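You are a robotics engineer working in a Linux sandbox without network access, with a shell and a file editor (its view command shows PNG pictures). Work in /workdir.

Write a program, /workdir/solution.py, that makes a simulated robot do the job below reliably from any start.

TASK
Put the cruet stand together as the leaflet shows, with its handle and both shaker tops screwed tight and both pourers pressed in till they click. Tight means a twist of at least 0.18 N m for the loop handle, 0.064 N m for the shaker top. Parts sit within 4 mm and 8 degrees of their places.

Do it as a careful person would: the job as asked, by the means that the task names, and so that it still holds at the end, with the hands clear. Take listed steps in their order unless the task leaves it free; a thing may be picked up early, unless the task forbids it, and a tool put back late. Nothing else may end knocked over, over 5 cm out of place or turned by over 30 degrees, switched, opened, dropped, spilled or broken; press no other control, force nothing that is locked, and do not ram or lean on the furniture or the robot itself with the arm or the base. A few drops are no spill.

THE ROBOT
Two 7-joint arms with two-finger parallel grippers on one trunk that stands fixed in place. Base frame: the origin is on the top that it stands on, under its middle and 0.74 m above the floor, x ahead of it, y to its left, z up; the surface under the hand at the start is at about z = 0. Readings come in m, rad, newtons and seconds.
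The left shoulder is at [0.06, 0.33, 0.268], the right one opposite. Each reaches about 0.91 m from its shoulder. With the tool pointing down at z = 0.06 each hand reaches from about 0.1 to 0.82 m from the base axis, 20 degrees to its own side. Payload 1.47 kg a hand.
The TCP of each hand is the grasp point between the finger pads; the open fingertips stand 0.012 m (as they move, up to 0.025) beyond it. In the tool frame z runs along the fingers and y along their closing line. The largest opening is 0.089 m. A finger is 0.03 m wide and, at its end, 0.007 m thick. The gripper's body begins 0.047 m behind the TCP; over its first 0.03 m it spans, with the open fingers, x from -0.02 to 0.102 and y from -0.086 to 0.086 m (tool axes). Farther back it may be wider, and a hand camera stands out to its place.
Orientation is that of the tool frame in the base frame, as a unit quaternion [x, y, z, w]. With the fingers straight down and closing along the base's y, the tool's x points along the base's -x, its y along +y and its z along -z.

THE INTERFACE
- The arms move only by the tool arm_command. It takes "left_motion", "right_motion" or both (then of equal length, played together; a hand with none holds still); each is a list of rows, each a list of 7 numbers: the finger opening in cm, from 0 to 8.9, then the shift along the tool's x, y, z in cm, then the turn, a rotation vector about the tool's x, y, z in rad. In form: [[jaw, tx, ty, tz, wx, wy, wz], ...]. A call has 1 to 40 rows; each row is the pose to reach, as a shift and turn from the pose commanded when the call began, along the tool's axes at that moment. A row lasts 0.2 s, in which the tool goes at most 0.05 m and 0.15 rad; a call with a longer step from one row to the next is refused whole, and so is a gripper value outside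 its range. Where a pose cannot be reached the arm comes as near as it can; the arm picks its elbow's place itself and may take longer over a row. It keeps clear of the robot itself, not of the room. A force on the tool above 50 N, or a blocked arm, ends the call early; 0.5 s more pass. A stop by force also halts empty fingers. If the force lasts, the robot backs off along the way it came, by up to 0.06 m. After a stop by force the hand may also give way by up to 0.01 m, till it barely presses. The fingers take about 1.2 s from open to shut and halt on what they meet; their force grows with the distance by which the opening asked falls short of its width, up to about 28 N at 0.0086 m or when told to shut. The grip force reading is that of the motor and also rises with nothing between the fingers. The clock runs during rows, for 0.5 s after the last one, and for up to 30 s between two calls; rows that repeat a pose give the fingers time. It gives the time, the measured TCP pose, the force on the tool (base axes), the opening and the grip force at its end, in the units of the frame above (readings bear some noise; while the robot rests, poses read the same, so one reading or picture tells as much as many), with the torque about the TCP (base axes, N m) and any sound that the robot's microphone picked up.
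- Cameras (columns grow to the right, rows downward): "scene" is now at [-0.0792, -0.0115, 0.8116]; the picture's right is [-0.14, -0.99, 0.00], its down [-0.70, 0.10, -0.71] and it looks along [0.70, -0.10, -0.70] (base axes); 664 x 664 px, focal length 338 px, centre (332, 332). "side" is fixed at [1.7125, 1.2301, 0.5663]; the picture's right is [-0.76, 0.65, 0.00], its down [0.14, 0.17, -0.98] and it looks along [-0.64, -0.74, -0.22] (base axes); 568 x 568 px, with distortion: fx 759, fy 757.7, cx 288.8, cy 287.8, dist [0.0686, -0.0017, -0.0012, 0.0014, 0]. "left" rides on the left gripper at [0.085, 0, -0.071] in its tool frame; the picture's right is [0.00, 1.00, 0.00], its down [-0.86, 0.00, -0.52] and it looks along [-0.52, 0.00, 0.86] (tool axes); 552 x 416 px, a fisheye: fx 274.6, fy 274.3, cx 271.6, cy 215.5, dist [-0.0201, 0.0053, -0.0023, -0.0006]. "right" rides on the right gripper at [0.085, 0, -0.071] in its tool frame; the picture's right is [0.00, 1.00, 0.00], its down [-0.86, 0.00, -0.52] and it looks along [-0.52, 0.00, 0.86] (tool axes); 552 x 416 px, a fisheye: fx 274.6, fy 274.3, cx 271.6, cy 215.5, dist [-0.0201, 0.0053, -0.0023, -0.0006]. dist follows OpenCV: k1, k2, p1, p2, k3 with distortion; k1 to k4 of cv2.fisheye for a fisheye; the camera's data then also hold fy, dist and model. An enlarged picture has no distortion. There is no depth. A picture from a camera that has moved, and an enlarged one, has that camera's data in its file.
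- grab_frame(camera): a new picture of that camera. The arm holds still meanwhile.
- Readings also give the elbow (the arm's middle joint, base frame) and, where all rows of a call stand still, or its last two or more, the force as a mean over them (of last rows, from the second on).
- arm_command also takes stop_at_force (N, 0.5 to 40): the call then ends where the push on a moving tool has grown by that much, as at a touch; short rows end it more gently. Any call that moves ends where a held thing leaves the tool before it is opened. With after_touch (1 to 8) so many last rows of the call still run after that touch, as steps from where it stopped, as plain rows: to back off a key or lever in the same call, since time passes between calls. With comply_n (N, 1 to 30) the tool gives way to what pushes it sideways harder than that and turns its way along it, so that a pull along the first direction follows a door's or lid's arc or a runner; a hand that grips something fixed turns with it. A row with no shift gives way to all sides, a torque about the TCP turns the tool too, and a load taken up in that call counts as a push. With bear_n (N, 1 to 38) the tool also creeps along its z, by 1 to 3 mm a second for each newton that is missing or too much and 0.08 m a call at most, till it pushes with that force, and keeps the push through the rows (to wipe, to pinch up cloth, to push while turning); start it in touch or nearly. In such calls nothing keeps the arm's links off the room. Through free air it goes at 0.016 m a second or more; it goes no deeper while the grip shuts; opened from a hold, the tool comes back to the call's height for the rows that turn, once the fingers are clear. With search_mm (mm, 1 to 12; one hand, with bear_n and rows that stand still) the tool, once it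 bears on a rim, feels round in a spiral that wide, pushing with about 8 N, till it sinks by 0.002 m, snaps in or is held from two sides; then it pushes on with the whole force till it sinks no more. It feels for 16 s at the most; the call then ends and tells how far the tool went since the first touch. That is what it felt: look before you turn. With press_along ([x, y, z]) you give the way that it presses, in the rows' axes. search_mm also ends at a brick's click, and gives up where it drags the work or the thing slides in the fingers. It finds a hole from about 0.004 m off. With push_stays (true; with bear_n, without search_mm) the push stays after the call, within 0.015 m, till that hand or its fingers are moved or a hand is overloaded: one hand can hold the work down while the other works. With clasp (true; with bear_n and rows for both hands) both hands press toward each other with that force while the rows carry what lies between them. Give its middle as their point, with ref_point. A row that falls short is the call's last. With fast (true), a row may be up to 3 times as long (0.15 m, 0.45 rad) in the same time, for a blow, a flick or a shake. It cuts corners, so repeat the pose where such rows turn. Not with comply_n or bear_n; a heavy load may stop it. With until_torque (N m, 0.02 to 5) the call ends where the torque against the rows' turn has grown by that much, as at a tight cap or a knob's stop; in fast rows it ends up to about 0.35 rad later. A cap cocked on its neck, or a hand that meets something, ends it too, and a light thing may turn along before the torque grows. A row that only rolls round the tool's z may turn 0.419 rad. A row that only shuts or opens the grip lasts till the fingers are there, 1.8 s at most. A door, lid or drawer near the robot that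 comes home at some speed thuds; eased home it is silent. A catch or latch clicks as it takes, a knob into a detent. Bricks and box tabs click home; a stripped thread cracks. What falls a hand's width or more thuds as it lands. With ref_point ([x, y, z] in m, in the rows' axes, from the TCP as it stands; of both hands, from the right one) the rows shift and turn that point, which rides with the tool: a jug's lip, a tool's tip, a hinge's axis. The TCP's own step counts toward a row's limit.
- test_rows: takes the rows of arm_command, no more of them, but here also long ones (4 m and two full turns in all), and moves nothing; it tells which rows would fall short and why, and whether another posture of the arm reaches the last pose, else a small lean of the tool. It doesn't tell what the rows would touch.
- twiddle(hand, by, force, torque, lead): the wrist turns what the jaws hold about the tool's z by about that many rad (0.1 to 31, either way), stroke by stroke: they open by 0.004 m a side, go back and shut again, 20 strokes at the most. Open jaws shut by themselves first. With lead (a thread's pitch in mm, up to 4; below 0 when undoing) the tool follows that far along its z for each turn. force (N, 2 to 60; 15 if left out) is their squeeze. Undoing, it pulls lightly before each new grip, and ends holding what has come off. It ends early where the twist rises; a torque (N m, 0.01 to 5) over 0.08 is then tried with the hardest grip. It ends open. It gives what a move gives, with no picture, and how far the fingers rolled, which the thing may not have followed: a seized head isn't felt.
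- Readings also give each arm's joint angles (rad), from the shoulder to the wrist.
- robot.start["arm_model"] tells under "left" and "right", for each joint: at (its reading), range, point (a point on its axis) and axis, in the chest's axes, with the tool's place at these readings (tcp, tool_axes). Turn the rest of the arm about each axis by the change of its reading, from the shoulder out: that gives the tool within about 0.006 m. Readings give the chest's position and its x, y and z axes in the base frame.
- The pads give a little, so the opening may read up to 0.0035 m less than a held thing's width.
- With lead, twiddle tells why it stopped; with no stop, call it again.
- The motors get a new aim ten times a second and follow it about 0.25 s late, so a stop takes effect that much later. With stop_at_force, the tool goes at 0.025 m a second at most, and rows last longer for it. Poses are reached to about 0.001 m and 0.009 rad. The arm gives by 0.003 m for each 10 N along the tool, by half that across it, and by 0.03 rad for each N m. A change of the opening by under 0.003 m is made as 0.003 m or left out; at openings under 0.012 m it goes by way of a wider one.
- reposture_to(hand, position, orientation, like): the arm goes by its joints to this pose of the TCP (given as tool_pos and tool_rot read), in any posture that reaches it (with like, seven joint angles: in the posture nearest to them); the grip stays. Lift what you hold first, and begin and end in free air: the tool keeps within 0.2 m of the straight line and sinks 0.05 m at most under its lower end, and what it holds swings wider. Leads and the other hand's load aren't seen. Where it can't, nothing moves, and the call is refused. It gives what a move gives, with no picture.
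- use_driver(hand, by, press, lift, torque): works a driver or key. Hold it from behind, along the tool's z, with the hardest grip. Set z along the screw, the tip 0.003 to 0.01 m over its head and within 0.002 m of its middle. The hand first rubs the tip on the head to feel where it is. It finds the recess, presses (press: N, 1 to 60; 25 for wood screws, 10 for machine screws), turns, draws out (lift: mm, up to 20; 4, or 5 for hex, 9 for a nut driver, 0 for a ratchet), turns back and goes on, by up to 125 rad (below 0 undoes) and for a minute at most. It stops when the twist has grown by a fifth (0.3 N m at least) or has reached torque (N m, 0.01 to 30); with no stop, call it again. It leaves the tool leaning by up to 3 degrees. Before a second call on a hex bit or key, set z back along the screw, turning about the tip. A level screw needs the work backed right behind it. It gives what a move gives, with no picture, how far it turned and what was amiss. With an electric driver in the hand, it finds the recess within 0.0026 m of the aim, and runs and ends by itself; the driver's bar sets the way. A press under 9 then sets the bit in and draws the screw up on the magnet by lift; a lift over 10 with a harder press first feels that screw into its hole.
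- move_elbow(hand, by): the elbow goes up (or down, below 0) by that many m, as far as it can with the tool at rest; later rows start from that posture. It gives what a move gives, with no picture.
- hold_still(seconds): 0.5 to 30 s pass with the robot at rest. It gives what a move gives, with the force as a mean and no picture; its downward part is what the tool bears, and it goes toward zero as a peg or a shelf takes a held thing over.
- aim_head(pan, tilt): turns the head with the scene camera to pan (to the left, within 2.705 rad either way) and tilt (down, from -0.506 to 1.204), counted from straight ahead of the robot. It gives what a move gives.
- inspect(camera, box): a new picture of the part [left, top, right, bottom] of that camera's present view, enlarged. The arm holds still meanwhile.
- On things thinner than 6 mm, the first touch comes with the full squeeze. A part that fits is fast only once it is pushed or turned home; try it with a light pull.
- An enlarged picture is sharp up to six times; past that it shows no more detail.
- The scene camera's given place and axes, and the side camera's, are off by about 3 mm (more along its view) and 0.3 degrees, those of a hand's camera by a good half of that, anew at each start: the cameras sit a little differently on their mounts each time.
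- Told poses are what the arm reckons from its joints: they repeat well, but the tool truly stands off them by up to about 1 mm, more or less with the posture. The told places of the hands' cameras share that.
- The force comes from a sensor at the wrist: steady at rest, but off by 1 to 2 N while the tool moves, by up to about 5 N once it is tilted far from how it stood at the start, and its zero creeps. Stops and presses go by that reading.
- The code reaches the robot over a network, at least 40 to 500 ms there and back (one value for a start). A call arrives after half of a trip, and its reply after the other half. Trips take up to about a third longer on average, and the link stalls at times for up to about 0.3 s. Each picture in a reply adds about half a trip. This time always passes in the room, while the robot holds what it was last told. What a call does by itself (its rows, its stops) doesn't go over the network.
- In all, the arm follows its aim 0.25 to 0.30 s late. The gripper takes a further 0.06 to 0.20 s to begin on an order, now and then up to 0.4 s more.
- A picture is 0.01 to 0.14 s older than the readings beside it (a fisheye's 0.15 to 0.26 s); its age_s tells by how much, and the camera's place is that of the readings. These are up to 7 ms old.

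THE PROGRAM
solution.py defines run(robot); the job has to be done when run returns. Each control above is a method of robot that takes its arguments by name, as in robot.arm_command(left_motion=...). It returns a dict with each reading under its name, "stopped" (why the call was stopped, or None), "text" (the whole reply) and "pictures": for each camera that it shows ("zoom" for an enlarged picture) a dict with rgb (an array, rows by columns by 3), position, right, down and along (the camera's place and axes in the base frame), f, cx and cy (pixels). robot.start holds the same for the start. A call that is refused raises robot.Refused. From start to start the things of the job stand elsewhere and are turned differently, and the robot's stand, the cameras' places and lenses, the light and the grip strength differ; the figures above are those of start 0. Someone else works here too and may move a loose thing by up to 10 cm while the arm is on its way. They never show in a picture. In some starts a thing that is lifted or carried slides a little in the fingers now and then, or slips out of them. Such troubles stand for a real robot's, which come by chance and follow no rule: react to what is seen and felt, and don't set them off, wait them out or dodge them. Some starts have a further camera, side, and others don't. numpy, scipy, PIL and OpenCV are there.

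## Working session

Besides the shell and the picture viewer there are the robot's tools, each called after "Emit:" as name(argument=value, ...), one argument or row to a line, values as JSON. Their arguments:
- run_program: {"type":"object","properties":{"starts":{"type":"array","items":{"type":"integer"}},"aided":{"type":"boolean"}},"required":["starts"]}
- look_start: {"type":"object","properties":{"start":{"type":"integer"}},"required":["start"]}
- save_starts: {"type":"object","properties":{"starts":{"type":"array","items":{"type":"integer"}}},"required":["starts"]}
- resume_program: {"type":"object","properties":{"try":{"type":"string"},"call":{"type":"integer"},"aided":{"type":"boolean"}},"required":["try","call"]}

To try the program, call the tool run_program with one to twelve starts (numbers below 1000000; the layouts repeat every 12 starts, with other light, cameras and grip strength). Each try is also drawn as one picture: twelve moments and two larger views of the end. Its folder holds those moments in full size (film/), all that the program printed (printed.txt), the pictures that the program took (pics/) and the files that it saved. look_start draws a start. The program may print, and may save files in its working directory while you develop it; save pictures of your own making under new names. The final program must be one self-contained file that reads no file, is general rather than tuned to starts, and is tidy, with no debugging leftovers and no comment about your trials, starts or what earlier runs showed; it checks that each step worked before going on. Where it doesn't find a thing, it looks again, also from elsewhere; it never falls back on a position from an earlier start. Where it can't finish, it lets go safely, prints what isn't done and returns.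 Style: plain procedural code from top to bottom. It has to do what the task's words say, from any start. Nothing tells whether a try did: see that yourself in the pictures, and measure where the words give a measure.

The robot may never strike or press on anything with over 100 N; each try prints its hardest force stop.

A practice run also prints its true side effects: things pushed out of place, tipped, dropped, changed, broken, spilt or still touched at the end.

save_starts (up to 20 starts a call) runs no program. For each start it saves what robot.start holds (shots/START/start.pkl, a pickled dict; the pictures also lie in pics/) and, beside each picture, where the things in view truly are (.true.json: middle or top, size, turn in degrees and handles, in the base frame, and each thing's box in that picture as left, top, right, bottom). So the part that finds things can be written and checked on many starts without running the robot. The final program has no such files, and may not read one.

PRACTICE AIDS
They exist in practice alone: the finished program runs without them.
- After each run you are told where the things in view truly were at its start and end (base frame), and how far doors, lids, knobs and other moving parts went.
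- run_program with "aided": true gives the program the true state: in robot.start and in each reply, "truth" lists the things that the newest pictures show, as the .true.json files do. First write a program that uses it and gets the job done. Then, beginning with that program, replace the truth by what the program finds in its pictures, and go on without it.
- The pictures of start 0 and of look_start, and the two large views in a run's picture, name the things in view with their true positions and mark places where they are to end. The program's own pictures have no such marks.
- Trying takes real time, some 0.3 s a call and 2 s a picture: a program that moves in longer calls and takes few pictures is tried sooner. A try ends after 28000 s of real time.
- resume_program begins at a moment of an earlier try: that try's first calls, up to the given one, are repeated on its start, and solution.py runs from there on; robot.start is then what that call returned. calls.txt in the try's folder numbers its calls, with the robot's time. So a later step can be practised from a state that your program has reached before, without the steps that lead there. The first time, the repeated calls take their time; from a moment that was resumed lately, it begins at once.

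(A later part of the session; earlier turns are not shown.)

Emit:
run_program(
  starts=[180,181,182,183,185,186],
)

```text
start 180: the program ran to its end; ended at 1245 s after 671 calls; force stops 0; side effects: none; picture: runs/078_start180/film.png
truly, at the start (base frame, m): cruet stand dish middle [0.567, -0.191, 0.044], turned -154.0 degrees; ring carrier middle [0.497, -0.463, 0.038], turned 78.0 degrees; oil cruet middle [0.66, -0.443, 0.059], turned 78.0 degrees; vinegar cruet middle [0.447, 0.105, 0.059], turned 90.0 degrees; salt shaker middle [0.547, 0.105, 0.035], turned 90.0 degrees; pepper shaker middle [0.642, -0.521, 0.035], turned 78.0 degrees; toothpick holder middle [0.637, 0.1, 0.038], turned 90.0 degrees; loop handle middle [0.568, -0.581, 0.052], turned 78.0 degrees; pourer middle [0.484, 0.172, 0.016], turned -130.0 degrees; pourer middle [0.447, 0.282, 0.016], turned -134.0 degrees; shaker top middle [0.542, 0.334, 0.009], turned -163.0 degrees; shaker top middle [0.647, 0.332, 0.009], turned 12.0 degrees; cruet leaflet middle [0.222, -0.08, 0.133], turned 88.0 degrees; right cruet tray middle [0.547, 0.175, 0.008], turned 90.0 degrees
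truly, at the end (base frame, m): cruet stand dish middle [0.504, -0.101, 0.044], turned -111.0 degrees; ring carrier middle [0.497, -0.098, 0.04], turned -111.0 degrees; oil cruet middle [0.545, -0.079, 0.061], turned 120.0 degrees; vinegar cruet middle [0.519, -0.147, 0.061], turned 67.0 degrees; salt shaker middle [0.496, -0.049, 0.037], turned -70.0 degrees; pepper shaker middle [0.464, -0.136, 0.037], turned 12.0 degrees; toothpick holder middle [0.456, -0.083, 0.04], turned -170.0 degrees; loop handle middle [0.504, -0.101, 0.122], turned -107.0 degrees; pourer middle [0.545, -0.079, 0.131], turned 37.0 degrees; pourer middle [0.519, -0.147, 0.131], turned -113.0 degrees; shaker top middle [0.464, -0.136, 0.065], turned 107.0 degrees; shaker top middle [0.496, -0.049, 0.065], turned 2.0 degrees; red staff t-shirt middle [0.513, 0.487, 0.044], its own corners (two of the hem, then the upper outer ends) [[0.521, 0.392, 0.005], [0.494, 0.497, 0.002], [0.642, 0.406, 0.012], [0.453, 0.417, 0.001]], the middle of its top edge [0.545, 0.597, 0.005], 12% lying open; left cruet tray middle [0.546, -0.494, 0.01], turned 78.0 degrees
Mishap: the salt is not where it should be.
The cruet stand is together.

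start 181: the program ran to its end; ended at 1190 s after 690 calls; force stops 0; side effects: none; picture: runs/078_start181/film.png
truly, at the start (base frame, m): cruet stand dish middle [0.516, 0.138, 0.044], turned 177.0 degrees; ring carrier middle [0.425, -0.17, 0.038], turned 99.0 degrees; oil cruet middle [0.569, -0.092, 0.059], turned 99.0 degrees; vinegar cruet middle [0.411, 0.348, 0.059], turned 90.0 degrees; salt shaker middle [0.511, 0.349, 0.035], turned 90.0 degrees; pepper shaker middle [0.581, -0.171, 0.035], turned 99.0 degrees; toothpick holder middle [0.601, 0.344, 0.038], turned 90.0 degrees; loop handle middle [0.533, -0.254, 0.052], turned 99.0 degrees; pourer middle [0.417, 0.42, 0.016], turned 71.0 degrees; pourer middle [0.606, 0.579, 0.012], turned 175.0 degrees; shaker top middle [0.495, 0.446, 0.013], turned 137.0 degrees; shaker top middle [0.565, 0.394, 0.013], turned 75.0 degrees; cruet leaflet middle [0.169, 0.005, 0.133], turned 89.0 degrees; left cruet tray middle [0.482, -0.181, 0.01], turned 99.0 degrees; right cruet tray middle [0.511, 0.419, 0.008], turned 90.0 degrees
truly, at the end (base frame, m): cruet stand dish middle [0.501, 0.098, 0.044], turned 126.0 degrees; ring carrier middle [0.507, 0.102, 0.04], turned 127.0 degrees; oil cruet middle [0.499, 0.05, 0.061], turned 138.0 degrees; vinegar cruet middle [0.455, 0.108, 0.061], turned 80.0 degrees; salt shaker middle [0.55, 0.075, 0.037], turned -39.0 degrees; pepper shaker middle [0.495, 0.15, 0.037], turned -178.0 degrees; toothpick holder middle [0.542, 0.128, 0.04], turned 169.0 degrees; loop handle middle [0.501, 0.098, 0.122], turned -46.0 degrees; pourer middle [0.455, 0.108, 0.131], turned -129.0 degrees; pourer middle [0.499, 0.05, 0.131], turned -78.0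 degrees; shaker top middle [0.55, 0.075, 0.065], turned 129.0 degrees; shaker top middle [0.495, 0.15, 0.065], turned 155.0 degrees; right cruet tray middle [0.511, 0.419, 0.008], turned 90.0 degrees; red staff t-shirt middle [0.463, 0.737, 0.044], its own corners (two of the hem, then the upper outer ends) [[0.472, 0.642, 0.005], [0.444, 0.747, 0.002], [0.592, 0.656, 0.012], [0.403, 0.667, 0.001]], the middle of its top edge [0.495, 0.848, 0.005], 12% lying open
Mishap: the fingers did not get hold of the top 2.
Mishap: it found no way there; nothing moved.
The cruet stand is together.

start 182: the program ran to its end; ended at 799 s after 628 calls; force stops 0; side effects: none; picture: runs/078_start182/film.png
truly, at the start (base frame, m): cruet stand dish middle [0.638, -0.126, 0.044], turned -172.0 degrees; ring carrier middle [0.466, -0.446, 0.038], turned 86.0 degrees; oil cruet middle [0.624, -0.401, 0.059], turned 86.0 degrees; vinegar cruet middle [0.447, 0.105, 0.059], turned 90.0 degrees; salt shaker middle [0.547, 0.105, 0.035], turned 90.0 degrees; pepper shaker middle [0.619, -0.481, 0.035], turned 86.0 degrees; toothpick holder middle [0.637, 0.1, 0.038], turned 90.0 degrees; loop handle middle [0.554, -0.552, 0.052], turned 86.0 degrees; pourer middle [0.598, 0.222, 0.016], turned -60.0 degrees; pourer middle [0.594, 0.294, 0.017], turned -76.0 degrees; shaker top middle [0.491, 0.182, 0.013], turned -74.0 degrees; shaker top middle [0.505, 0.341, 0.009], turned 60.0 degrees; cruet leaflet middle [0.223, -0.061, 0.133], turned 90.0 degrees; right cruet tray middle [0.547, 0.175, 0.008], turned 90.0 degrees; red staff t-shirt middle [0.513, 0.487, 0.044], its own corners (two of the hem, then the upper outer ends) [[0.521, 0.392, 0.005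], [0.494, 0.497, 0.002], [0.642, 0.406, 0.012], [0.453, 0.417, 0.001]], the middle of its top edge [0.545, 0.597, 0.005], 12% lying open
truly, at the end (base frame, m): cruet stand dish middle [0.499, -0.1, 0.044], turned -169.0 degrees; ring carrier middle [0.466, -0.446, 0.038], turned 86.0 degrees; oil cruet middle [0.624, -0.401, 0.059], turned 86.0 degrees; vinegar cruet middle [0.447, 0.105, 0.059], turned 90.0 degrees; salt shaker middle [0.547, 0.105, 0.035], turned 90.0 degrees; pepper shaker middle [0.619, -0.481, 0.035], turned 86.0 degrees; toothpick holder middle [0.637, 0.1, 0.038], turned 90.0 degrees; loop handle middle [0.554, -0.552, 0.052], turned 86.0 degrees; pourer middle [0.598, 0.222, 0.016], turned -60.0 degrees; pourer middle [0.594, 0.294, 0.017], turned -76.0 degrees; shaker top middle [0.491, 0.182, 0.013], turned -74.0 degrees; shaker top middle [0.505, 0.341, 0.009], turned 60.0 degrees; red staff t-shirt middle [0.513, 0.487, 0.044], its own corners (two of the hem, then the upper outer ends) [[0.521, 0.392, 0.005], [0.494, 0.497, 0.002], [0.642, 0.406, 0.012], [0.453, 0.417, 0.001]], the middle of its top edge [0.545, 0.597, 0.005], 12% lying open; left cruet tray middle [0.519, -0.469, 0.01], turned 86.0 degrees
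Mishap: the dish has moved between the pictures.
Mishap: the dish has moved between the pictures.
Mishap: the dish has moved between the pictures.
Mishap: the dish has moved between the pictures.
Mishap: the dish has moved between the pictures.
Mishap: the dish has moved between the pictures.
Mishap: the dish has moved between the pictures.
Mishap: the dish has moved between the pictures.
Mishap: the dish has moved between the pictures.
Mishap: the dish has moved between the pictures.
Mishap: the dish has moved between the pictures.
Mishap: the dish has moved between the pictures.
Not done: checking the cameras; fitting the carrier; screwing on the handle; setting in the holder; setting in the pepper; setting in the salt; screwing on top 1; screwing on top 2; setting in the oil; setting in the vinegar; pressing in pourer 1; pressing in pourer 2.

start 183: the program ran to its end; ended at 1139 s after 640 calls; force stops 0; side effects: none; picture: runs/078_start183/film.png
truly, at the start (base frame, m): cruet stand dish middle [0.522, -0.132, 0.044], turned 4.0 degrees; ring carrier middle [0.448, -0.5, 0.038], turned 91.0 degrees; oil cruet middle [0.601, -0.443, 0.059], turned 91.0 degrees; vinegar cruet middle [0.447, 0.105, 0.059], turned 90.0 degrees; salt shaker middle [0.547, 0.105, 0.035], turned 90.0 degrees; pepper shaker middle [0.602, -0.523, 0.035], turned 91.0 degrees; toothpick holder middle [0.637, 0.1, 0.038], turned 90.0 degrees; loop handle middle [0.543, -0.599, 0.052], turned 91.0 degrees; pourer middle [0.543, 0.19, 0.016], turned -87.0 degrees; pourer middle [0.451, 0.175, 0.016], turned 150.0 degrees; shaker top middle [0.599, 0.204, 0.013], turned -80.0 degrees; shaker top middle [0.484, 0.338, 0.009], turned -84.0 degrees; cruet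 leaflet middle [0.227, -0.126, 0.133], turned 88.0 degrees; right cruet tray middle [0.547, 0.175, 0.008], turned 90.0 degrees; red staff t-shirt middle [0.513, 0.487, 0.044], its own corners (two of the hem, then the upper outer ends) [[0.521, 0.392, 0.005], [0.494, 0.497, 0.002], [0.642, 0.406, 0.012], [0.453, 0.417, 0.001]], the middle of its top edge [0.545, 0.597, 0.005], 12% lying open
truly, at the end (base frame, m): cruet stand dish middle [0.499, -0.1, 0.044], turned 69.0 degrees; ring carrier middle [0.491, -0.096, 0.04], turned -111.0 degrees; oil cruet middle [0.54, -0.077, 0.061], turned 130.0 degrees; vinegar cruet middle [0.514, -0.143, 0.061], turned 69.0 degrees; salt shaker middle [0.493, -0.046, 0.037], turned 103.0 degrees; pepper shaker middle [0.457, -0.135, 0.037], turned -44.0 degrees; toothpick holder middle [0.451, -0.08, 0.04], turned -170.0 degrees; loop handle middle [0.499, -0.1, 0.122], turned -108.0 degrees; pourer middle [0.54, -0.077, 0.131], turned 62.0 degrees; pourer middle [0.514, -0.143, 0.131], turned -112.0 degrees; shaker top middle [0.457, -0.135, 0.065], turned -174.0 degrees; shaker top middle [0.493, -0.046, 0.065], turned 28.0 degrees; red staff t-shirt middle [0.513, 0.487, 0.044], its own corners (two of the hem, then the upper outer ends) [[0.521, 0.392, 0.005], [0.494, 0.497, 0.002], [0.642, 0.406, 0.012], [0.453, 0.417, 0.001]], the middle of its top edge [0.545, 0.597, 0.005], 12% lying open; left cruet tray middle [0.502, -0.519, 0.01], turned 91.0 degrees
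The cruet stand is together.

start 185: the program ran to its end; ended at 1215 s after 695 calls; force stops 0; side effects: none; picture: runs/078_start185/film.png
truly, at the start (base frame, m): cruet stand dish middle [0.586, -0.139, 0.044], turned 12.0 degrees; ring carrier middle [0.471, -0.462, 0.038], turned 98.0 degrees; oil cruet middle [0.616, -0.386, 0.059], turned 98.0 degrees; vinegar cruet middle [0.468, 0.095, 0.059], turned 96.0 degrees; salt shaker middle [0.567, 0.106, 0.035], turned 96.0 degrees; pepper shaker middle [0.627, -0.466, 0.035], turned 98.0 degrees; toothpick holder middle [0.657, 0.111, 0.038], turned 96.0 degrees; loop handle middle [0.577, -0.548, 0.052], turned 98.0 degrees; pourer middle [0.673, 0.288, 0.016], turned -13.0 degrees; pourer middle [0.584, 0.257, 0.016], turned -43.0 degrees; shaker top middle [0.468, 0.194, 0.013], turned 83.0 degrees; shaker top middle [0.559, 0.185, 0.013], turned 75.0 degrees; cruet leaflet middle [0.223, -0.038, 0.133], turned 86.0 degrees; right cruet tray middle [0.559, 0.176, 0.008], turned 96.0 degrees
truly, at the end (base frame, m): cruet stand dish middle [0.533, -0.103, 0.044], turned -74.0 degrees; ring carrier middle [0.541, -0.101, 0.04], turned 106.0 degrees; oil cruet middle [0.515, -0.147, 0.061], turned -2.0 degrees; vinegar cruet middle [0.495, -0.077, 0.061], turned -66.0 degrees; salt shaker middle [0.57, -0.141, 0.037], turned 174.0 degrees; pepper shaker middle [0.545, -0.05, 0.037], turned -138.0 degrees; toothpick holder middle [0.582, -0.089, 0.04], turned -175.0 degrees; loop handle middle [0.533, -0.103, 0.122], turned 111.0 degrees; pourer middle [0.515, -0.147, 0.131], turned -180.0 degrees; pourer middle [0.495, -0.077, 0.131], turned 147.0 degrees; shaker top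 middle [0.57, -0.141, 0.065], turned 60.0 degrees; shaker top middle [0.545, -0.05, 0.065], turned -29.0 degrees; red staff t-shirt middle [0.512, 0.487, 0.044], its own corners (two of the hem, then the upper outer ends) [[0.521, 0.393, 0.005], [0.493, 0.497, 0.002], [0.642, 0.406, 0.012], [0.453, 0.417, 0.001]], the middle of its top edge [0.545, 0.598, 0.005], 12% lying open; left cruet tray middle [0.527, -0.474, 0.01], turned 98.0 degrees
The cruet stand is together.

start 186: the program ran to its end; ended at 1142 s after 667 calls; force stops 0; side effects: none; picture: runs/078_start186/film.png
truly, at the start (base frame, m): cruet stand dish middle [0.563, -0.037, 0.044], turned 49.0 degrees; ring carrier middle [0.437, -0.322, 0.038], turned 81.0 degrees; oil cruet middle [0.598, -0.293, 0.059], turned 81.0 degrees; vinegar cruet middle [0.39, 0.263, 0.059], turned 89.0 degrees; salt shaker middle [0.49, 0.261, 0.035], turned 89.0 degrees; pepper shaker middle [0.585, -0.371, 0.035], turned 81.0 degrees; toothpick holder middle [0.579, 0.254, 0.038], turned 89.0 degrees; loop handle middle [0.514, -0.436, 0.052], turned 81.0 degrees; pourer middle [0.446, 0.473, 0.015], turned 97.0 degrees; pourer middle [0.391, 0.329, 0.016], turned -118.0 degrees; shaker top middle [0.607, 0.337, 0.013], turned -64.0 degrees; shaker top middle [0.481, 0.35, 0.013], turned 137.0 degrees; cruet leaflet middle [0.169, 0.002, 0.133], turned 87.0 degrees; right cruet tray middle [0.491, 0.331, 0.008], turned 89.0 degrees; left cruet tray middle [0.487, -0.35, 0.01], turned 81.0 degrees
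truly, at the end (base frame, m): cruet stand dish middle [0.502, 0.007, 0.044], turned 48.0 degrees; ring carrier middle [0.497, 0.013, 0.04], turned -133.0 degrees; oil cruet middle [0.55, 0.014, 0.061], turned 91.0 degrees; vinegar cruet middle [0.5, -0.04, 0.061], turned 29.0 degrees; salt shaker middle [0.515, 0.058, 0.037], turned 114.0 degrees; pepper shaker middle [0.451, -0.011, 0.037], turned 85.0 degrees; toothpick holder middle [0.465, 0.041, 0.04], turned -133.0 degrees; loop handle middle [0.502, 0.007, 0.122], turned -128.0 degrees; pourer middle [0.5, -0.04, 0.131], turned -99.0 degrees; pourer middle [0.55, 0.014, 0.131], turned 28.0 degrees; shaker top middle [0.451, -0.011, 0.065], turned -138.0 degrees; shaker top middle [0.515, 0.058, 0.065], turned 42.0 degrees; red staff t-shirt middle [0.463, 0.637, 0.044], its own corners (two of the hem, then the upper outer ends) [[0.472, 0.542, 0.005], [0.444, 0.647, 0.002], [0.592, 0.556, 0.012], [0.403, 0.567, 0.001]], the middle of its top edge [0.495, 0.748, 0.005], 12% lying open; left cruet tray middle [0.487, -0.35, 0.01], turned 81.0 degrees; right cruet tray middle [0.491, 0.331, 0.008], turned 89.0 degrees
The cruet stand is together.
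```

```bash
cd /workdir; grep -n "moved between" -r dev/p/*.py | cut -c1-200; ls runs/078_start182 runs/078_start182/pics | head -60; cat runs/078_start182/printed.txt | head -30; wc -l dev/p/*
```

```text
dev/p/5_find.py:283:        raise RuntimeError('the dish has moved between the pictures')
runs/078_start182:
calls.txt
film
film.png
pics
printed.txt
solution.py

runs/078_start182/pics:
000_left.json
000_left.png
000_right.json
000_right.png
000_scene.json
000_scene.png
000_side.json
000_side.png
002_zoom.json
002_zoom.png
009_zoom.json
009_zoom.png
010_zoom.json
010_zoom.png
011_zoom.json
011_zoom.png
012_zoom.json
012_zoom.png
014_zoom.json
014_zoom.png
015_zoom.json
015_zoom.png
016_zoom.json
016_zoom.png
017_zoom.json
017_zoom.png
020_zoom.json
020_zoom.png
021_zoom.json
021_zoom.png
022_zoom.json
022_zoom.png
023_zoom.json
023_zoom.png
028_zoom.json
028_zoom.png
029_zoom.json
029_zoom.png
030_zoom.json
030_zoom.png
031_zoom.json
031_zoom.png
036_zoom.json
036_zoom.png
037_zoom.json
037_zoom.png
038_zoom.json
038_zoom.png
039_zoom.json
039_zoom.png
041_zoom.json
Mishap: the dish has moved between the pictures.
Mishap: the dish has moved between the pictures.
Mishap: the dish has moved between the pictures.
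Mishap: the dish has moved between the pictures.
Mishap: the dish has moved between the pictures.
Mishap: the dish has moved between the pictures.
Mishap: the dish has moved between the pictures.
Mishap: the dish has moved between the pictures.
Mishap: the dish has moved between the pictures.
Mishap: the dish has moved between the pictures.
Mishap: the dish has moved between the pictures.
Mishap: the dish has moved between the pictures.
Not done: checking the cameras; fitting the carrier; screwing on the handle; setting in the holder; setting in the pepper; setting in the salt; screwing on top 1; screwing on top 2; setting in the oil; setting in the vinegar; pressing in pourer 1; pressing in pourer 2.
  147 dev/p/1_head.py
  206 dev/p/2_arm.py
  196 dev/p/3_move.py
  207 dev/p/4_see.py
  285 dev/p/5_find.py
  572 dev/p/6_task.py
   40 dev/p/7_run.py
   97 dev/p/8_dev.py
   17 dev/p/9_drop.py
   14 dev/p/9_exp.py
    8 dev/p/9_late.py
    9 dev/p/9_resume.py
   11 dev/p/9_slide.py
 1809 total
```

View /workdir/runs/078_start182/film.png

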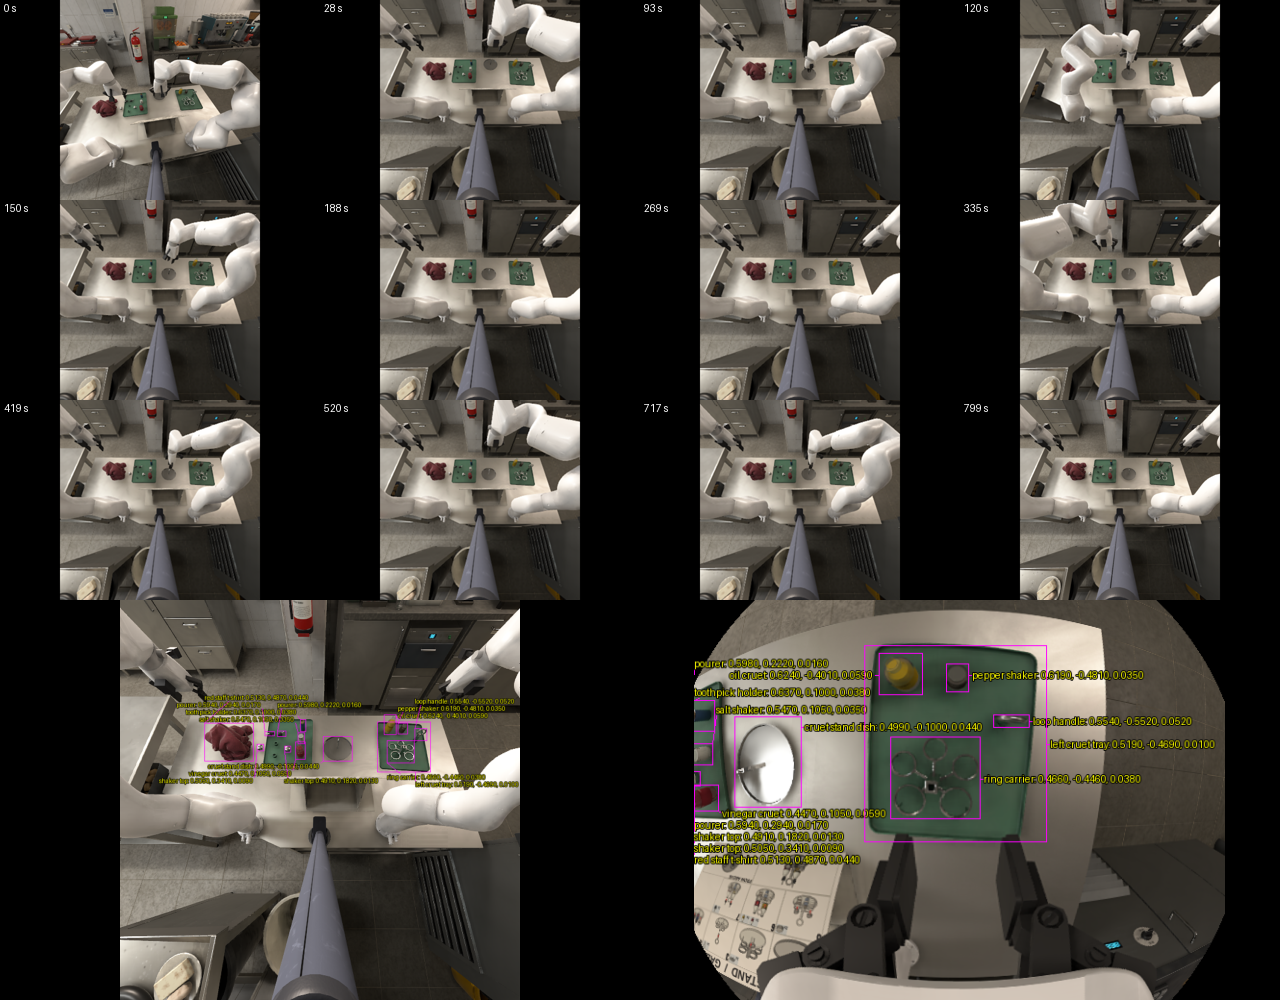

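```bash
cd /workdir; cat dev/p/5_find.py
```

```text
# ---------------------------------------------------------------- finding things

# The ways in which a thing can rest, as (height of its foot, tilt); the usual way comes first.
RESTS = {'cruet': [(0, 0), (21, 90)], 'shaker': [(0, 0), (16, 90)], 'holder': [(0, 0), (14, 90)],
         'top': [(0, 0), (16, 90), (18, 180)], 'pourer': [(12, 90), (0, 0)], 'handle': [(0, 0), (10.5, 93)]}
# The ways in which a fallen thing may lean on others, as (height of its lowest point, tilt).
LEANS = np.vstack([grid([0, 9], [30, 45, 60, 75, 105, 120, 135]), grid([33], [75, 90, 105])])
MIDDLE = {'cruet': 40, 'shaker': 28, 'holder': 28, 'handle': 48, 'top': 9, 'pourer': 18}
# The things to look for. The plainest come first, and then no longer mislead the search for the others.
SOUGHT = ('dish', 'carrier', 'oil', 'vinegar', 'pepper', 'salt', 'socket 1', 'socket 2', 'socket 3',
          'handle', 'top 1', 'top 2', 'holder', 'pourer 1', 'pourer 2')
TRAYS = ('tray 1', 'tray 2')


def middle(name, poses):
    poses = np.asarray(poses)
    return poses[..., :3] + MIDDLE.get(shape(name), 10) * turn(poses[..., 3], poses[..., 4])[..., 2]


def is_round(name, tilt):
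    """Whether the thing looks the same at any yaw."""
    turns = shape(name) in ('carrier', 'handle', 'tray', 'leaflet') or name == 'dish' and fitted
    return not turns and not 5 < tilt < 175


def doubt(name):
    """Notes that the thing may not be where it was seen."""
    state['doubts'].append((name, middle(name, things[name])))


def doubts(name, poses):
    """By how much these poses of the thing are marked down: much at a place that is in doubt, and a little round it."""
    gaps = [np.linalg.norm(middle(name, poses) - place, axis=-1) for doubted, place in state['doubts'] if doubted == name]
    return sum(0.09 * (gap < 15) + 0.03 * (gap < 150) for gap in gaps)


def rating(views, name, poses, slack):
    """How well the pictures show the thing at each pose, by its outline and its colour."""
    rates = match(views, edges(name), poses, slack)
    if name.split()[0] in COLOUR:
        gap = np.linalg.norm((colours(views, name, poses) - COLOUR[name.split()[0]]) / [0.15, 0.3, 0.5], axis=1)
        rates -= (0.4 if shape(name) in ('tray', 'shaker') else 0.12) * np.clip(gap - 1.2, 0, 3)
    if name == 'handle':  # it stands in a socket on a tray, and hardly anywhere else
        rates -= 0.1 * ((floor(poses) != TRAY_FLOOR) & (poses[:, 4] < 5))
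    sides = [things[tray][1] for tray in TRAYS if tray in things and tray != name]
    if len(sides) == 2:  # far beyond the trays the table may have ended, and what shows there is the floor
        rates -= 0.15 * (np.abs(poses[:, 1] - np.mean(sides)) > np.ptp(sides) / 2 + 240)
    return rates


def leans(name, pose):
    """Whether a thing that does not stand lies across something."""
    if not 5 < pose[4] < 175:
        return False
    points = obstacles(name)
    axis = placed(line((0, 0, 0), (0, 0, skin(name)[:, 2].max()), 3), pose)
    return cKDTree(points[points[:, 2] > 10, :2]).query(axis[:, :2])[0].min() < 6


def refine(views, name, model, pose, size, slack):
    """The best pose near this one, resting in the same way, and how well its outline shows."""
    moves = [[1, 0, 0, 0, 0], [0, 1, 0, 0, 0]]
    if not is_round(name, pose[4]):
        by = 0.4 if shape(name) in ('tray', 'leaflet') else 1.5
        moves.append([*np.cross(middle(name, pose) - pose[:3], [0, 0, np.radians(by)]), by, 0])
    if leans(name, pose):
        moves.append([*(-MIDDLE[shape(name)] * np.radians(3) * turn(*pose[3:])[:, 0]), 0, 3])
    elif 5 < pose[4] < 175:
        height, tilt = min(RESTS[shape(name)], key=lambda rest: abs(rest[1] - 90))
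        pose = np.array([*pose[:2], floor(middle(name, pose)) + height, pose[3], tilt])
    return climb(lambda poses, step: match(views, model, poses, max(step, slack)), pose, moves, size, slack / 4)


def scan(views, name, poses, step):
    """The best pose near any of these, which lie about step apart, and its rating."""
    model = edges(name)
    for thin, keep in ((len(model) // 24 | 1, max(3000, len(poses) // 30)), (len(model) // 70 | 1, 1500)):
        rates = [match(views, model[::thin], part, step * 0.6) for part in np.array_split(poses, 1 + len(poses) // 80000)]
        poses = poses[np.argsort(-np.concatenate(rates))[:keep]]
    rates = rating(views, name, poses, step * 0.6)
    found = []
    for _ in range(8):
        best = poses[np.argmax(rates)]
        found.append(refine(views, name, model, best, step / 2, step / 4)[0])
        rates[(np.linalg.norm(poses[:, :3] - best[:3], axis=1) < 2.5 * step) & (np.abs(wrap(poses[:, 3] - best[3])) < 25)] = -1
    rates = rating(views, name, np.array(found), step / 4) - doubts(name, np.array(found))
    return found[np.argmax(rates)], rates.max()


def search_among(views, name, places, rests, step, favour):
    """The best pose of the thing at any of these places, resting in any of these ways, and its rating plus the favour."""
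    yaws = np.arange(0, 180, 4) if shape(name) == 'tray' else np.arange(0, 360, 12)
    poses = np.vstack([grid([0], [0], [height], [0] if is_round(name, tilt) else yaws, [tilt]) for height, tilt in rests])
    poses[:, :2] -= middle(name, poses)[:, :2]
    pose, rate = scan(views, name, (places[:, None] + poses).reshape(-1, 5), step) if len(places) else (None, 0)
    return pose, rate + favour


def search(views, name):
    """Searches for the thing in each way that it can rest: round where it was last, then on the whole table."""
    step = {'tray': 12, 'dish': 6, 'carrier': 5}.get(shape(name), 4)
    places = grid(np.arange(340, 770, step), np.arange(-680, 720, step), [0], [0], [0])
    trays = np.array([pose for other, pose in things.items() if shape(other) == 'tray' and other != name])
    if shape(name) == 'tray' and len(trays):
        places = places[np.linalg.norm(places[:, :2] - trays[0, :2], axis=1) > 200]
    elif len(trays):
        places = places[places[:, 0] < trays[:, 0].max() + 190]
        places[:, 2] = floor(places) * (name != 'dish')
    if len(state['cloth']):
        places = places[cKDTree(state['cloth'][:, :2]).query(places[:, :2])[0] > 5]
    rests, found = RESTS.get(shape(name), [(0, 0)]), []
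    if name in things and shape(name) in RESTS:
        near = places[np.linalg.norm(places[:, :2] - state['fallen'].get(name, things[name][:2]), axis=1) < 130]
        beside = near[cKDTree(obstacles(name)[:, :2]).query(near[:, :2])[0] < 25]
        leaning = [(base - (skin(name) @ turn(0, tilt)[2]).min(), tilt) for base, tilt in LEANS]
        found = [search_among(views, name, near, [rest], step, 0.12) for rest in rests]
        found.append(search_among(views, name, beside, leaning, step, 0.09))
    enough = 0.6 if found else 0.5
    for rest in rests:
        if not any(rate > enough for _, rate in found):
            found.append(search_among(views, name, places, [rest], step, 0 if rest == rests[0] else -0.05))
    return max(found, key=lambda item: item[1])


def note(name, pose):
    """Notes where a thing is. It takes along what sits on it."""
    old = things.get(name, pose)
    by = pose[3] - old[3]
    for part in things.keys() & PARTS:
        offset = things[part][:3] - old[:3]
        if offset[2] > 3 and np.linalg.norm(offset[:2]) < (75 if name == 'dish' else 8):
            things[part] = np.array([*placed(offset, [*pose[:3], by, 0]), things[part][3] + by, things[part][4]])
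    things[name] = pose


def blank(views, points):
    """Wipes out the edges near these points, which a thing that has been found accounts for."""
    for view in views:
        view['lines'][nearest(view, points) < 1e5] = view['blur'] = 0


def blank_long_lines(views):
    """Wipes out straight edges that are longer than any part has, such as those of the trays and the table."""
    detector = cv2.createLineSegmentDetector(cv2.LSD_REFINE_NONE, 0.5)
    for view in views:
        for channel in cv2.split(np.uint8(15 * np.sqrt(view['rgb'] + 8.0))):
            found = detector.detect(channel)[0]
            for a, b in [] if found is None else found.reshape(-1, 2, 2).round().astype(int):
                if np.linalg.norm(b - a) > len(channel) / 3:
                    cv2.line(view['lines'], a.tolist(), b.tolist(), (0, 0), 5)
        view['blur'] = 0


def find_cloth(views):
    """Points over a heap of red cloth, which is taken to rise steeply from its edge."""
    xs, ys = np.arange(250, 800, 6), np.arange(-800, 1000, 6)
    places = grid(xs, ys, [0], [0], [0])
    colour = cv2.GaussianBlur(colours(views, 'cloth', places).reshape(len(xs), len(ys), 3), (0, 0), 1.5)
    red = ((colour[..., 0] > 0.31) & (colour[..., 1] < 0.28)).astype(np.uint8)
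    red = cv2.morphologyEx(red, cv2.MORPH_OPEN, cv2.getStructuringElement(cv2.MORPH_ELLIPSE, (13, 13)))
    places[:, 2] = np.minimum(7 * cv2.distanceTransform(red, cv2.DIST_L2, 3).ravel(), 140)
    return places[places[:, 2] > 0, :3]


def find_leaflet():
    """The leaflet stands next to the arms; the head's camera looks down on it."""
    call('aim_head', pan=0, tilt=1.2)
    rows, columns = state['robot'].start['pictures']['scene']['rgb'].shape[:2]
    box = [columns // 5, rows // 5, columns * 4 // 5, rows * 4 // 5]
    view = prepare(call('inspect', camera='scene', box=box)['pictures']['zoom'])
    poses = grid(np.arange(100, 320, 8), np.arange(-400, 400, 8), [0], np.arange(-20, 21, 2), [0])
    pose, rate = scan([view], 'leaflet', poses, 8)
    if rate > 0.3:
        things['leaflet'] = pose


def account_for(views, name, pose):
    note(name, pose)
    for part in [name] + fitted * (name == 'dish'):
        if part not in TRAYS:
            blank(views, placed(skin(part), things[part]))


def check_or_search(views, names):
    """Checks that each of these things is where it was, and searches for the others. Returns the missing ones."""
    unknown, missing = [], []
    for name in names:
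        known = name in things and name not in (state['loose'], *state['fallen']) and doubts(name, things[name]) < 0.1
        pose, rate = refine(views, name, edges(name), things[name], 2, 1) if known else (None, 0)
        account_for(views, name, pose) if rate > 0.4 else unknown.append(name)
    for name in unknown:
        pose, rate = search(views, name)
        if name == state['loose']:  # these pictures do not tell a part in its seat from that seat
            seat = things[name] if seated(name) else seat_pose(name)
            pose, rate = max((pose, rate), (seat, max(0.31, 0.6 - doubts(name, seat))), key=lambda item: item[1])
        account_for(views, name, pose) if rate > 0.3 else missing.append(name)
    return missing


def identify(views):
    """Finds everything in these pictures. Returns the missing parts."""
    state['cloth'] = find_cloth(views)
    if len(state['cloth']):
        blank(views, state['cloth'] * [1, 1, 0])
    check_or_search(views, TRAYS)
    blank_long_lines(views)
    names = [name for name in SOUGHT if name not in fitted and (name != 'socket 3' or name in things)]
    return [name for name in check_or_search(views, names) if name in PARTS]


def fingers(hand):
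    """Points on the hand's fingers, in the base frame."""
    tcp, tool = measured(hand)
    return hand_skin(hand_boxes(width(hand) + 4)[:2], 6) @ tool.T + tcp


def survey():
    """Looks down on the table with both hands. What is not found is looked for again from elsewhere."""
    if 'leaflet' not in things:
        find_leaflet()
    for shift in ([0, 0, 0, 0, 0], [50, 40, -30, 0, 0], [-30, -40, 0, 0, 10]):
        views = []
        for hand in HANDS:
            use(hand)
            for y in (100, 290, 480):
                travel(hand, station(hand, y) + shift)
                for x, aside in grid([455, 620], [-120, 120]):
                    views.append(photo(hand, np.array([x, state['pose'][hand][1] + aside, 0]), 135))
                    blank(views[-1:], fingers(hand))
        missing = identify(views)
        if not missing:
            return
    raise RuntimeError(f'the {missing[0]} is nowhere to be seen')


def locate(view, name, pose, cover):
    """The pose of a thing in a close picture, near the given one, and its rating."""
    model = in_sight(view, edges(name), pose, cover)
    shifts = np.arange(-8, 9, 2)
    poses = pose + grid(shifts, shifts, [0], [0] if is_round(name, pose[4]) else np.arange(-12, 13, 3), [0])
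    rates = match([view], model, poses, 1.2) - 0.015 * seated(name) * np.linalg.norm(poses[:, :2] - pose[:2], axis=1)
    return refine([view], name, model, poses[np.argmax(rates)], 1, 0.4)


def look(hand, name):
    """Finds a thing exactly, in a close picture of where it should be. Returns the picture, and whether it is beyond doubt."""
    view = photo(hand, middle(name, things[name]), 110 if name in ('dish', 'carrier') else 68)
    tcp, tool = measured(hand)
    held = state['held'][hand]
    others = obstacles(name, held and held['name'], name == 'dish' and 'carrier')
    cover = np.vstack([others, fingers(hand), load(hand) @ tool.T + tcp])
    pose, rate = locate(view, name, things[name], cover)
    if shape(name) == 'top' and is_round(name, pose[4]) and not seated(name):
        flipped = np.array([*placed(np.array([0, 0, 18]), pose), pose[3], 180 - pose[4]])
        flipped, better = locate(view, name, flipped, cover)
        if better > max(rate + 0.1, 0.4):
            things[name] = flipped
            raise RuntimeError(f'the {name} lies the other way up')
    if rate < 0.3:
        doubt(name)
        raise RuntimeError(f'the {name} is not where it should be')
    note(name, pose)
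    if rate > 0.45:
        state['doubts'] = [(other, place) for other, place in state['doubts']
                           if other != name or np.linalg.norm(place - middle(name, pose)) > 15]
    return view, rate > 0.45


def calibrate(hand):
    """Looks at the dish from three sides. The part of its place that turns with the hand is the camera's error."""
    use(hand)
    terms, places = [], []
    for yaw in middle_yaw(hand, things['dish']) + np.array([-110, 0, 110]):
        travel(hand, [*things['dish'][:2], 150, yaw, 0])
        views = [look(hand, 'dish')[0]]
        pose, _ = climb(lambda poses, step: match(views, edges('dish'), poses, step), things['dish'], np.eye(5)[:3], 2)
        places += list(pose[:3])
        terms += list(np.hstack([np.eye(3)[:, :2], -measured(hand)[1]]))
    fit = np.linalg.lstsq(terms, places, rcond=None)[0]
    if np.abs(terms @ fit - places).max() > 1.5:
        raise RuntimeError('the dish has moved between the pictures')
    state['lens'][hand]['eye'] += fit[2:]
    things['dish'][:2] = fit[:2]
```

```bash
cd /workdir; cat dev/p/4_see.py; cat dev/p/7_run.py
```

```text
# ---------------------------------------------------------------- outlines and how well a picture shows them

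def rim(radius, z, front, back=None, x=0.0, y=0.0):
    """A round edge. It shows where the face `front` is turned to the eye, and the face `back` away from it.

    A face is given by its normal: 0 outward, 90 up, 180 inward. An edge is a set of rows, each with a point,
    the edge's direction, an offset across the line of sight, and two normals that must face the eye.
    """
    out = circle(radius, 0, step=2 + radius / 10) / radius
    normals = [out * np.cos(a) + [0, 0, np.sin(a)] for a in np.radians([front, front if back is None else back + 180])]
    return np.hstack([out * radius + [x, y, z], np.cross([0, 0, 1], out), 0 * out[:, :1], *normals])


def ridge(a, b, normal=(0, 0, 1), offset=0.0, step=3):
    """A straight edge from a to b."""
    points, along = line(a, b, step), np.subtract(b, a) / np.linalg.norm(np.subtract(b, a))
    return np.array([[*p, *along, offset, *normal, *normal] for p in (points[1:] + points[:-1]) / 2])


def ridges(corners, step=3):
    return np.vstack([ridge(a, b, step=step) for a, b in zip(corners, corners[1:])])


def flanks(radius, a, b):
    """The two outlines of a round bar from a to b; a and b may be plain heights on the axis."""
    a, b = [p if np.ndim(p) else (0, 0, p) for p in (a, b)]
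    return np.vstack([ridge(a, b, (0, 0, 0), side * radius) for side in (1, -1)])


LOOP = heading(np.arange(-150, 151, 10))[:, ::-1] * 20.5 + [0, 0, 71.5]
EDGES = {
    'dish': [rim(82.6, 12, 90), rim(79.6, 12, 90), rim(77.7, 6, 180)],
    'carrier': [ridges(frame((8.9, 8.9), 66.4), 2), ridges(frame((4.5, 4.5), 66.4), 2)] + [
        rim(r - inward, z, face, None, x, y) for x, y, r in RINGS.values()
        for inward, z, face in ((0, 33, 90), (2.4, 33, 90), (0, 24.8, 0), (2.3, 24.8, 180))],
    'handle': [flanks(4, a, b) for a, b in zip(LOOP, LOOP[1:])] + [flanks(7.9, 16, 46)] * 2,
    'cruet': [flanks(21, 2, 66), rim(20.5, 0, 0), rim(21, 22.3, 0), rim(21.2, 60.5, 0), rim(20.8, 68.7, 180, 90),
              rim(14.9, 76.3, 90), rim(10.5, 96, 90), rim(10.5, 110, 90), flanks(10.4, 97, 109), flanks(7, 97, 109)],
    'shaker': [flanks(16.1, 2, 48), rim(15.2, 0, 0), rim(16.1, 12.6, 0), rim(16.1, 49.8, 0), rim(16.1, 49.6, 90, 0),
               rim(14.1, 47.4, 90), rim(12, 50.2, 90), rim(12.1, 60.2, 90), flanks(12, 51, 60)],
    'holder': [flanks(13.9, 0, 52), rim(13.8, 0, 0), rim(14, 52, 0), rim(14, 52, 90, 0), rim(13.8, 0, -90, 0)],
    'top': [flanks(16, 0, 13), rim(16, 0, 0), rim(16, 13.5, 0), rim(16, 13.5, 70, 0), rim(16, 0, -70, 0), rim(13, 0, -70, 70)],
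    'pourer': [flanks(6.7, 0, 11), flanks(11.9, 12, 23), flanks(3.2, 28, 37), flanks(2.7, 37, 45), flanks(2.1, 45, 54),
               rim(6.3, 0, 0), rim(6.3, 0, -90, 0), rim(11.8, 12, 0), rim(11.8, 12, -90, 0), rim(11.8, 23.4, 0),
               rim(11.8, 23.4, 75, 0)],
    'socket': [rim(11.5, 12, 90), rim(7.5, 12, 90), rim(11.5, 0, 0)],
    'tray': [ridges(frame(TRAY_HALF, TRAY_RIM), 12)],
    'leaflet': [ridges([(97, -210, 0), (97, 210, 0), (-53, 210, 265), (-53, -210, 265), (97, -210, 0)], 12),
                ridges([(60, -210, 0), (-96, -210, 0), (-96, 210, 0), (60, 210, 0)], 12)],
}
# Where the coloured things show their colour, and that colour as logarithms of red/green, green/blue and brightness.
PAINT = {
    'cruet': [rim(21, 30, 0), rim(21, 42, 0), rim(9, 74, 90)], 'shaker': [rim(16, 20, 0), rim(16, 27, 0)],
    'holder': [rim(6, 68, 90), rim(11, 58, 0), rim(11, 64, 0)], 'top': [rim(8, 17, 90), rim(8, 0, -90), rim(16, 7, 0)],
    'pourer': [rim(12, 18, 0), rim(7, 6, 0), rim(9, 25, 90)], 'socket': [rim(9.5, 12, 90)],
    'tray': [ridges(frame(TRAY_HALF - 20, TRAY_FLOOR), 40)], 'cloth': [ridge((-1, 0, 20), (1, 0, 20))],
}
COLOUR = {'oil': (0.12, 0.9, 4.55), 'vinegar': (0.66, -0.07, 4.3), 'salt': (0, 0.03, 4.95), 'pepper': (0.06, 0.15, 3.65),
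          'holder': (0.13, 0.25, 4.25), 'top': (0, 0.01, 4.75), 'pourer': (-0.03, 0.01, 4),
          'tray': (-0.28, 0.16, 4.5), 'socket': (-0.33, 0.16, 4.45)}


def edges(name):
    """A thing's edges. Once the carrier sits on the dish, the dish is known by both."""
    model = np.vstack(EDGES[shape(name)])
    if name == 'dish' and fitted:
        model = np.vstack([model, edges('carrier') + DISH_FLOOR * np.eye(13)[2]])
    return model


def project(view, points):
    """Columns and rows of the points in the picture."""
    seen = (points - view['eye']) @ view['axes']
    depth = np.maximum(seen[..., 2], 1)
    return view['f'] * seen[..., 0] / depth + view['cx'], view['f'] * seen[..., 1] / depth + view['cy']


def prepare(picture, gains=1):
    """A picture with its camera in mm, and its edges as thin lines that carry their doubled direction."""
    tone = cv2.GaussianBlur(np.sqrt(picture['rgb'].astype(np.float32) + 8), (0, 0), 1.0)
    gx, gy = cv2.Sobel(tone, -1, 1, 0), cv2.Sobel(tone, -1, 0, 1)
    strength = gx ** 2 + gy ** 2
    channel = strength.argmax(2)[..., None]
    dx, dy = [(1000 * np.take_along_axis(g, channel, 2)[..., 0]).astype(np.int16) for g in (gx, gy)]
    thin = cv2.Canny(dx, dy, 0, 0, L2gradient=True) > 0
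    strength = strength.sum(2)
    weight = thin / (strength + 25 * np.percentile(strength, 30) + 0.5)
    lines = np.dstack([(gx ** 2 - gy ** 2).sum(2), 2 * (gx * gy).sum(2)]) * weight[..., None]
    rgb = (picture['rgb'] + BLACK) * gains - BLACK
    rgb = np.clip(np.where(picture['rgb'] > 250, rgb.max(2, keepdims=True), rgb), 0, 255).astype(np.uint8)
    return dict(rgb=cv2.GaussianBlur(rgb, (0, 0), 1.0), lines=lines.astype(np.float32), blur=0,
                eye=1000 * np.array(picture['position']), axes=camera_axes(picture),
                f=picture['f'], cx=picture['cx'], cy=picture['cy'])


def photo(hand, place, size):
    """An enlarged picture from the hand's camera of what lies within size of the place.

    The camera is reckoned from the tool, so that its error is the same when a part is taken and when it is set.
    """
    lens = state['lens'][hand]
    tcp, tool = measured(hand)
    ray = ((place - tcp) @ tool - lens['eye']) @ lens['axes']
    aside = np.linalg.norm(ray[:2]) + 1e-6
    half = min(lens['size'].min() // 2, int(lens['f'] * np.arctan(size / np.linalg.norm(ray))))
    centre = np.clip(lens['centre'] + lens['f'] * np.arctan2(aside, ray[2]) * ray[:2] / aside, half, lens['size'] - half)
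    box = [int(edge) for edge in (*(centre - half), *(centre + half))]
    view = prepare(call('inspect', camera=hand, box=box)['pictures']['zoom'], lens['gains'])
    view.update(eye=tcp + tool @ lens['eye'], axes=tool @ lens['axes'])
    return view


def sample(image, columns, rows):
    return cv2.remap(image, columns.astype(np.float32), rows.astype(np.float32), cv2.INTER_LINEAR)


def outline(view, model, poses):
    """For each pose and edge point: its column and row, its doubled direction, and how much it shows."""
    spin = turn(poses[:, 3], poses[:, 4])
    to_camera = (view['axes'].T @ spin).astype(np.float32)
    point, along, front, back = [
        np.moveaxis((to_camera.reshape(-1, 3) @ model[:, i:i + 3].T.astype(np.float32)).reshape(len(poses), 3, -1), 1, 0)
        for i in (0, 3, 7, 10)]
    ray = point + ((poses[:, :3] - view['eye']) @ view['axes']).T[..., None].astype(np.float32)
    shows = ((ray * front).sum(0) <= 0) & ((ray * back).sum(0) <= 0)
    radius = model[:, 6].astype(np.float32)
    if radius.any():
        near = ray - along * (ray * along).sum(0)
        apart = np.maximum((near ** 2).sum(0), 1)
        shows &= apart > radius ** 2
        ray += (np.cross(along, near, axis=0) * np.sqrt(np.abs(apart - radius ** 2)) - near * radius) * (radius / apart)
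    x, y = ray[:2] / np.maximum(ray[2], 1)
    dx, dy = along[0] - x * along[2], along[1] - y * along[2]
    length = np.sqrt(dx ** 2 + dy ** 2) + 1e-6
    columns, rows = view['f'] * x + view['cx'], view['f'] * y + view['cy']
    shows &= (np.minimum(columns, rows) > 0) & (columns < view['rgb'].shape[1] - 1) & (rows < view['rgb'].shape[0] - 1)
    return columns, rows, np.stack([dy ** 2 - dx ** 2, -2 * dx * dy], -1) / length[..., None] ** 2, shows * length


def match(views, model, poses, slack):
    """For each pose, the share of the outline that the pictures show to within about slack mm."""
    found, total, shown = np.zeros((3, len(poses)))
    middles = poses[:, :3] + turn(poses[:, 3], poses[:, 4]) @ model[:, :3].mean(0)
    reach = np.ptp(model[:, :3], axis=0).max() / 2
    for view in views:
        distance = np.linalg.norm(middles - view['eye'], axis=1)
        half = np.array(view['rgb'].shape[1::-1])[:, None] / 2
        inside = np.flatnonzero((np.abs(project(view, middles) - half) < half + reach * view['f'] / distance).all(0))
        if not len(inside):
            continue
        blur = 1.4 ** max(0, round(np.log(slack * view['f'] / distance[inside].mean()) / np.log(1.4)))
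        if blur != view['blur']:
            view.update(blur=blur, blurred=cv2.GaussianBlur(view['lines'], (0, 0), blur) * 2.5 * blur)
        for part in np.array_split(inside, 1 + len(inside) * len(model) // 50000):
            columns, rows, direction, weight = outline(view, model, poses[part])
            fit = np.minimum(np.einsum('nmi,nmi->nm', sample(view['blurred'], columns, rows), direction), 1)
            found[part] += (fit * weight).sum(1) / distance[part] ** 4
            total[part] += weight.sum(1) / distance[part] ** 4
            shown[part] += weight.sum(1)
    return found / (total + 1e-20) * np.minimum(1, shown / (0.22 * len(model)))


def colours(views, name, poses):
    """The mean colour that the pictures show where the thing would show its own."""
    found, total = np.zeros((len(poses), 3)), np.full((len(poses), 1), 1e-3)
    paint = np.vstack(PAINT[shape(name)])
    spin = turn(poses[:, 3], poses[:, 4]).transpose(0, 2, 1)
    for view in views:
        ray = view['eye'] - poses[:, None, :3] - paint[:, :3] @ spin
        columns, rows, _, shows = outline(view, paint, poses)
        weight = (shows > 0) * ((ray * (paint[:, 7:10] @ spin)).sum(-1) / (ray ** 2).sum(-1) * 400) ** 2
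        found += (np.log(sample(view['rgb'], columns, rows) + 8.0) * weight[..., None]).sum(1)
        total += weight.sum(1, keepdims=True)
    return found / total @ np.array([[1, 0, 1 / 3], [-1, 1, 1 / 3], [0, -1, 1 / 3]])


def nearest(view, points):
    """A picture of how far from the eye the body with these points is; infinite where it is not."""
    depths = (points - view['eye']) @ view['axes'][:, 2]
    spots = np.column_stack([*np.clip(project(view, points), -999, 9999), depths])[depths > 20]
    picture = np.full(view['rgb'].shape[:2], 1e6, np.float32)
    for column, row, depth in spots[np.argsort(-spots[:, 2])]:
        cv2.circle(picture, (int(column), int(row)), int(4 * view['f'] / depth + 0.5), depth, -1)
    return picture


def in_sight(view, model, pose, cover):
    """The edges at this pose that the body with the points `cover` does not hide."""
    columns, rows, _, _ = outline(view, model, pose[None])
    depths = (placed(model[:, :3], pose) - view['eye']) @ view['axes'][:, 2]
    shown = sample(nearest(view, cover), columns, rows)[0] > depths - 5
    return model[shown] if shown.mean() > 0.15 else model


def climb(rate, pose, moves, size, least=0.05):
    """The pose near this one that rates best. It tries mixes of the moves, in ever smaller sizes."""
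    mixes = grid(*[[0, -1, 1]] * len(moves)) @ np.array(moves, float)
    for _ in range(60):
        rates = rate(pose + size * mixes, max(size, 0.35))
        pose = pose + size * mixes[np.argmax(rates)]
        if np.argmax(rates) == 0:
            size /= 2
            if size < least:
                break
    return pose, rates.max()


STEPS = [
    ('setting out the dish', place_dish), *[('checking the cameras', calibrate, hand) for hand in HANDS],
    ('fitting the carrier', fit_carrier), ('screwing on the handle', fit_handle),
    *[(f'setting in the {name}', fill_ring, name) for name in ('holder', 'pepper', 'salt')],
    *[(f'screwing on {name}', fit_top, name) for name in ('top 1', 'top 2')],
    *[(f'setting in the {name}', fill_ring, name) for name in ('oil', 'vinegar')],
    *[(f'pressing in {name}', fit_pourer, name) for name in ('pourer 1', 'pourer 2')],
]


def attempt(step, *args):
    """Runs a step and tells whether it worked. After a mishap the hands let go, and everything is looked for afresh."""
    state['failed'].clear()
    for mishaps in range(12):
        try:
            if mishaps or not things:
                for hand in HANDS:
                    let_go(hand)
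                survey()
            step(*args)
            return True
        except (RuntimeError, state['robot'].Refused) as mishap:
            print(f'Mishap: {mishap}.')
    return False


def run(robot):
    begin(robot)
    left = list(STEPS)
    while left and attempt(*left[0][1:]):
        del left[0]
    for hand in HANDS * 2:
        try:
            let_go(hand)
            park(hand)
        except (RuntimeError, robot.Refused) as mishap:
            print(f'Mishap: {mishap}.')
    print(f'Not done: {"; ".join(step[0] for step in left)}.' if left else 'The cruet stand is together.')
```

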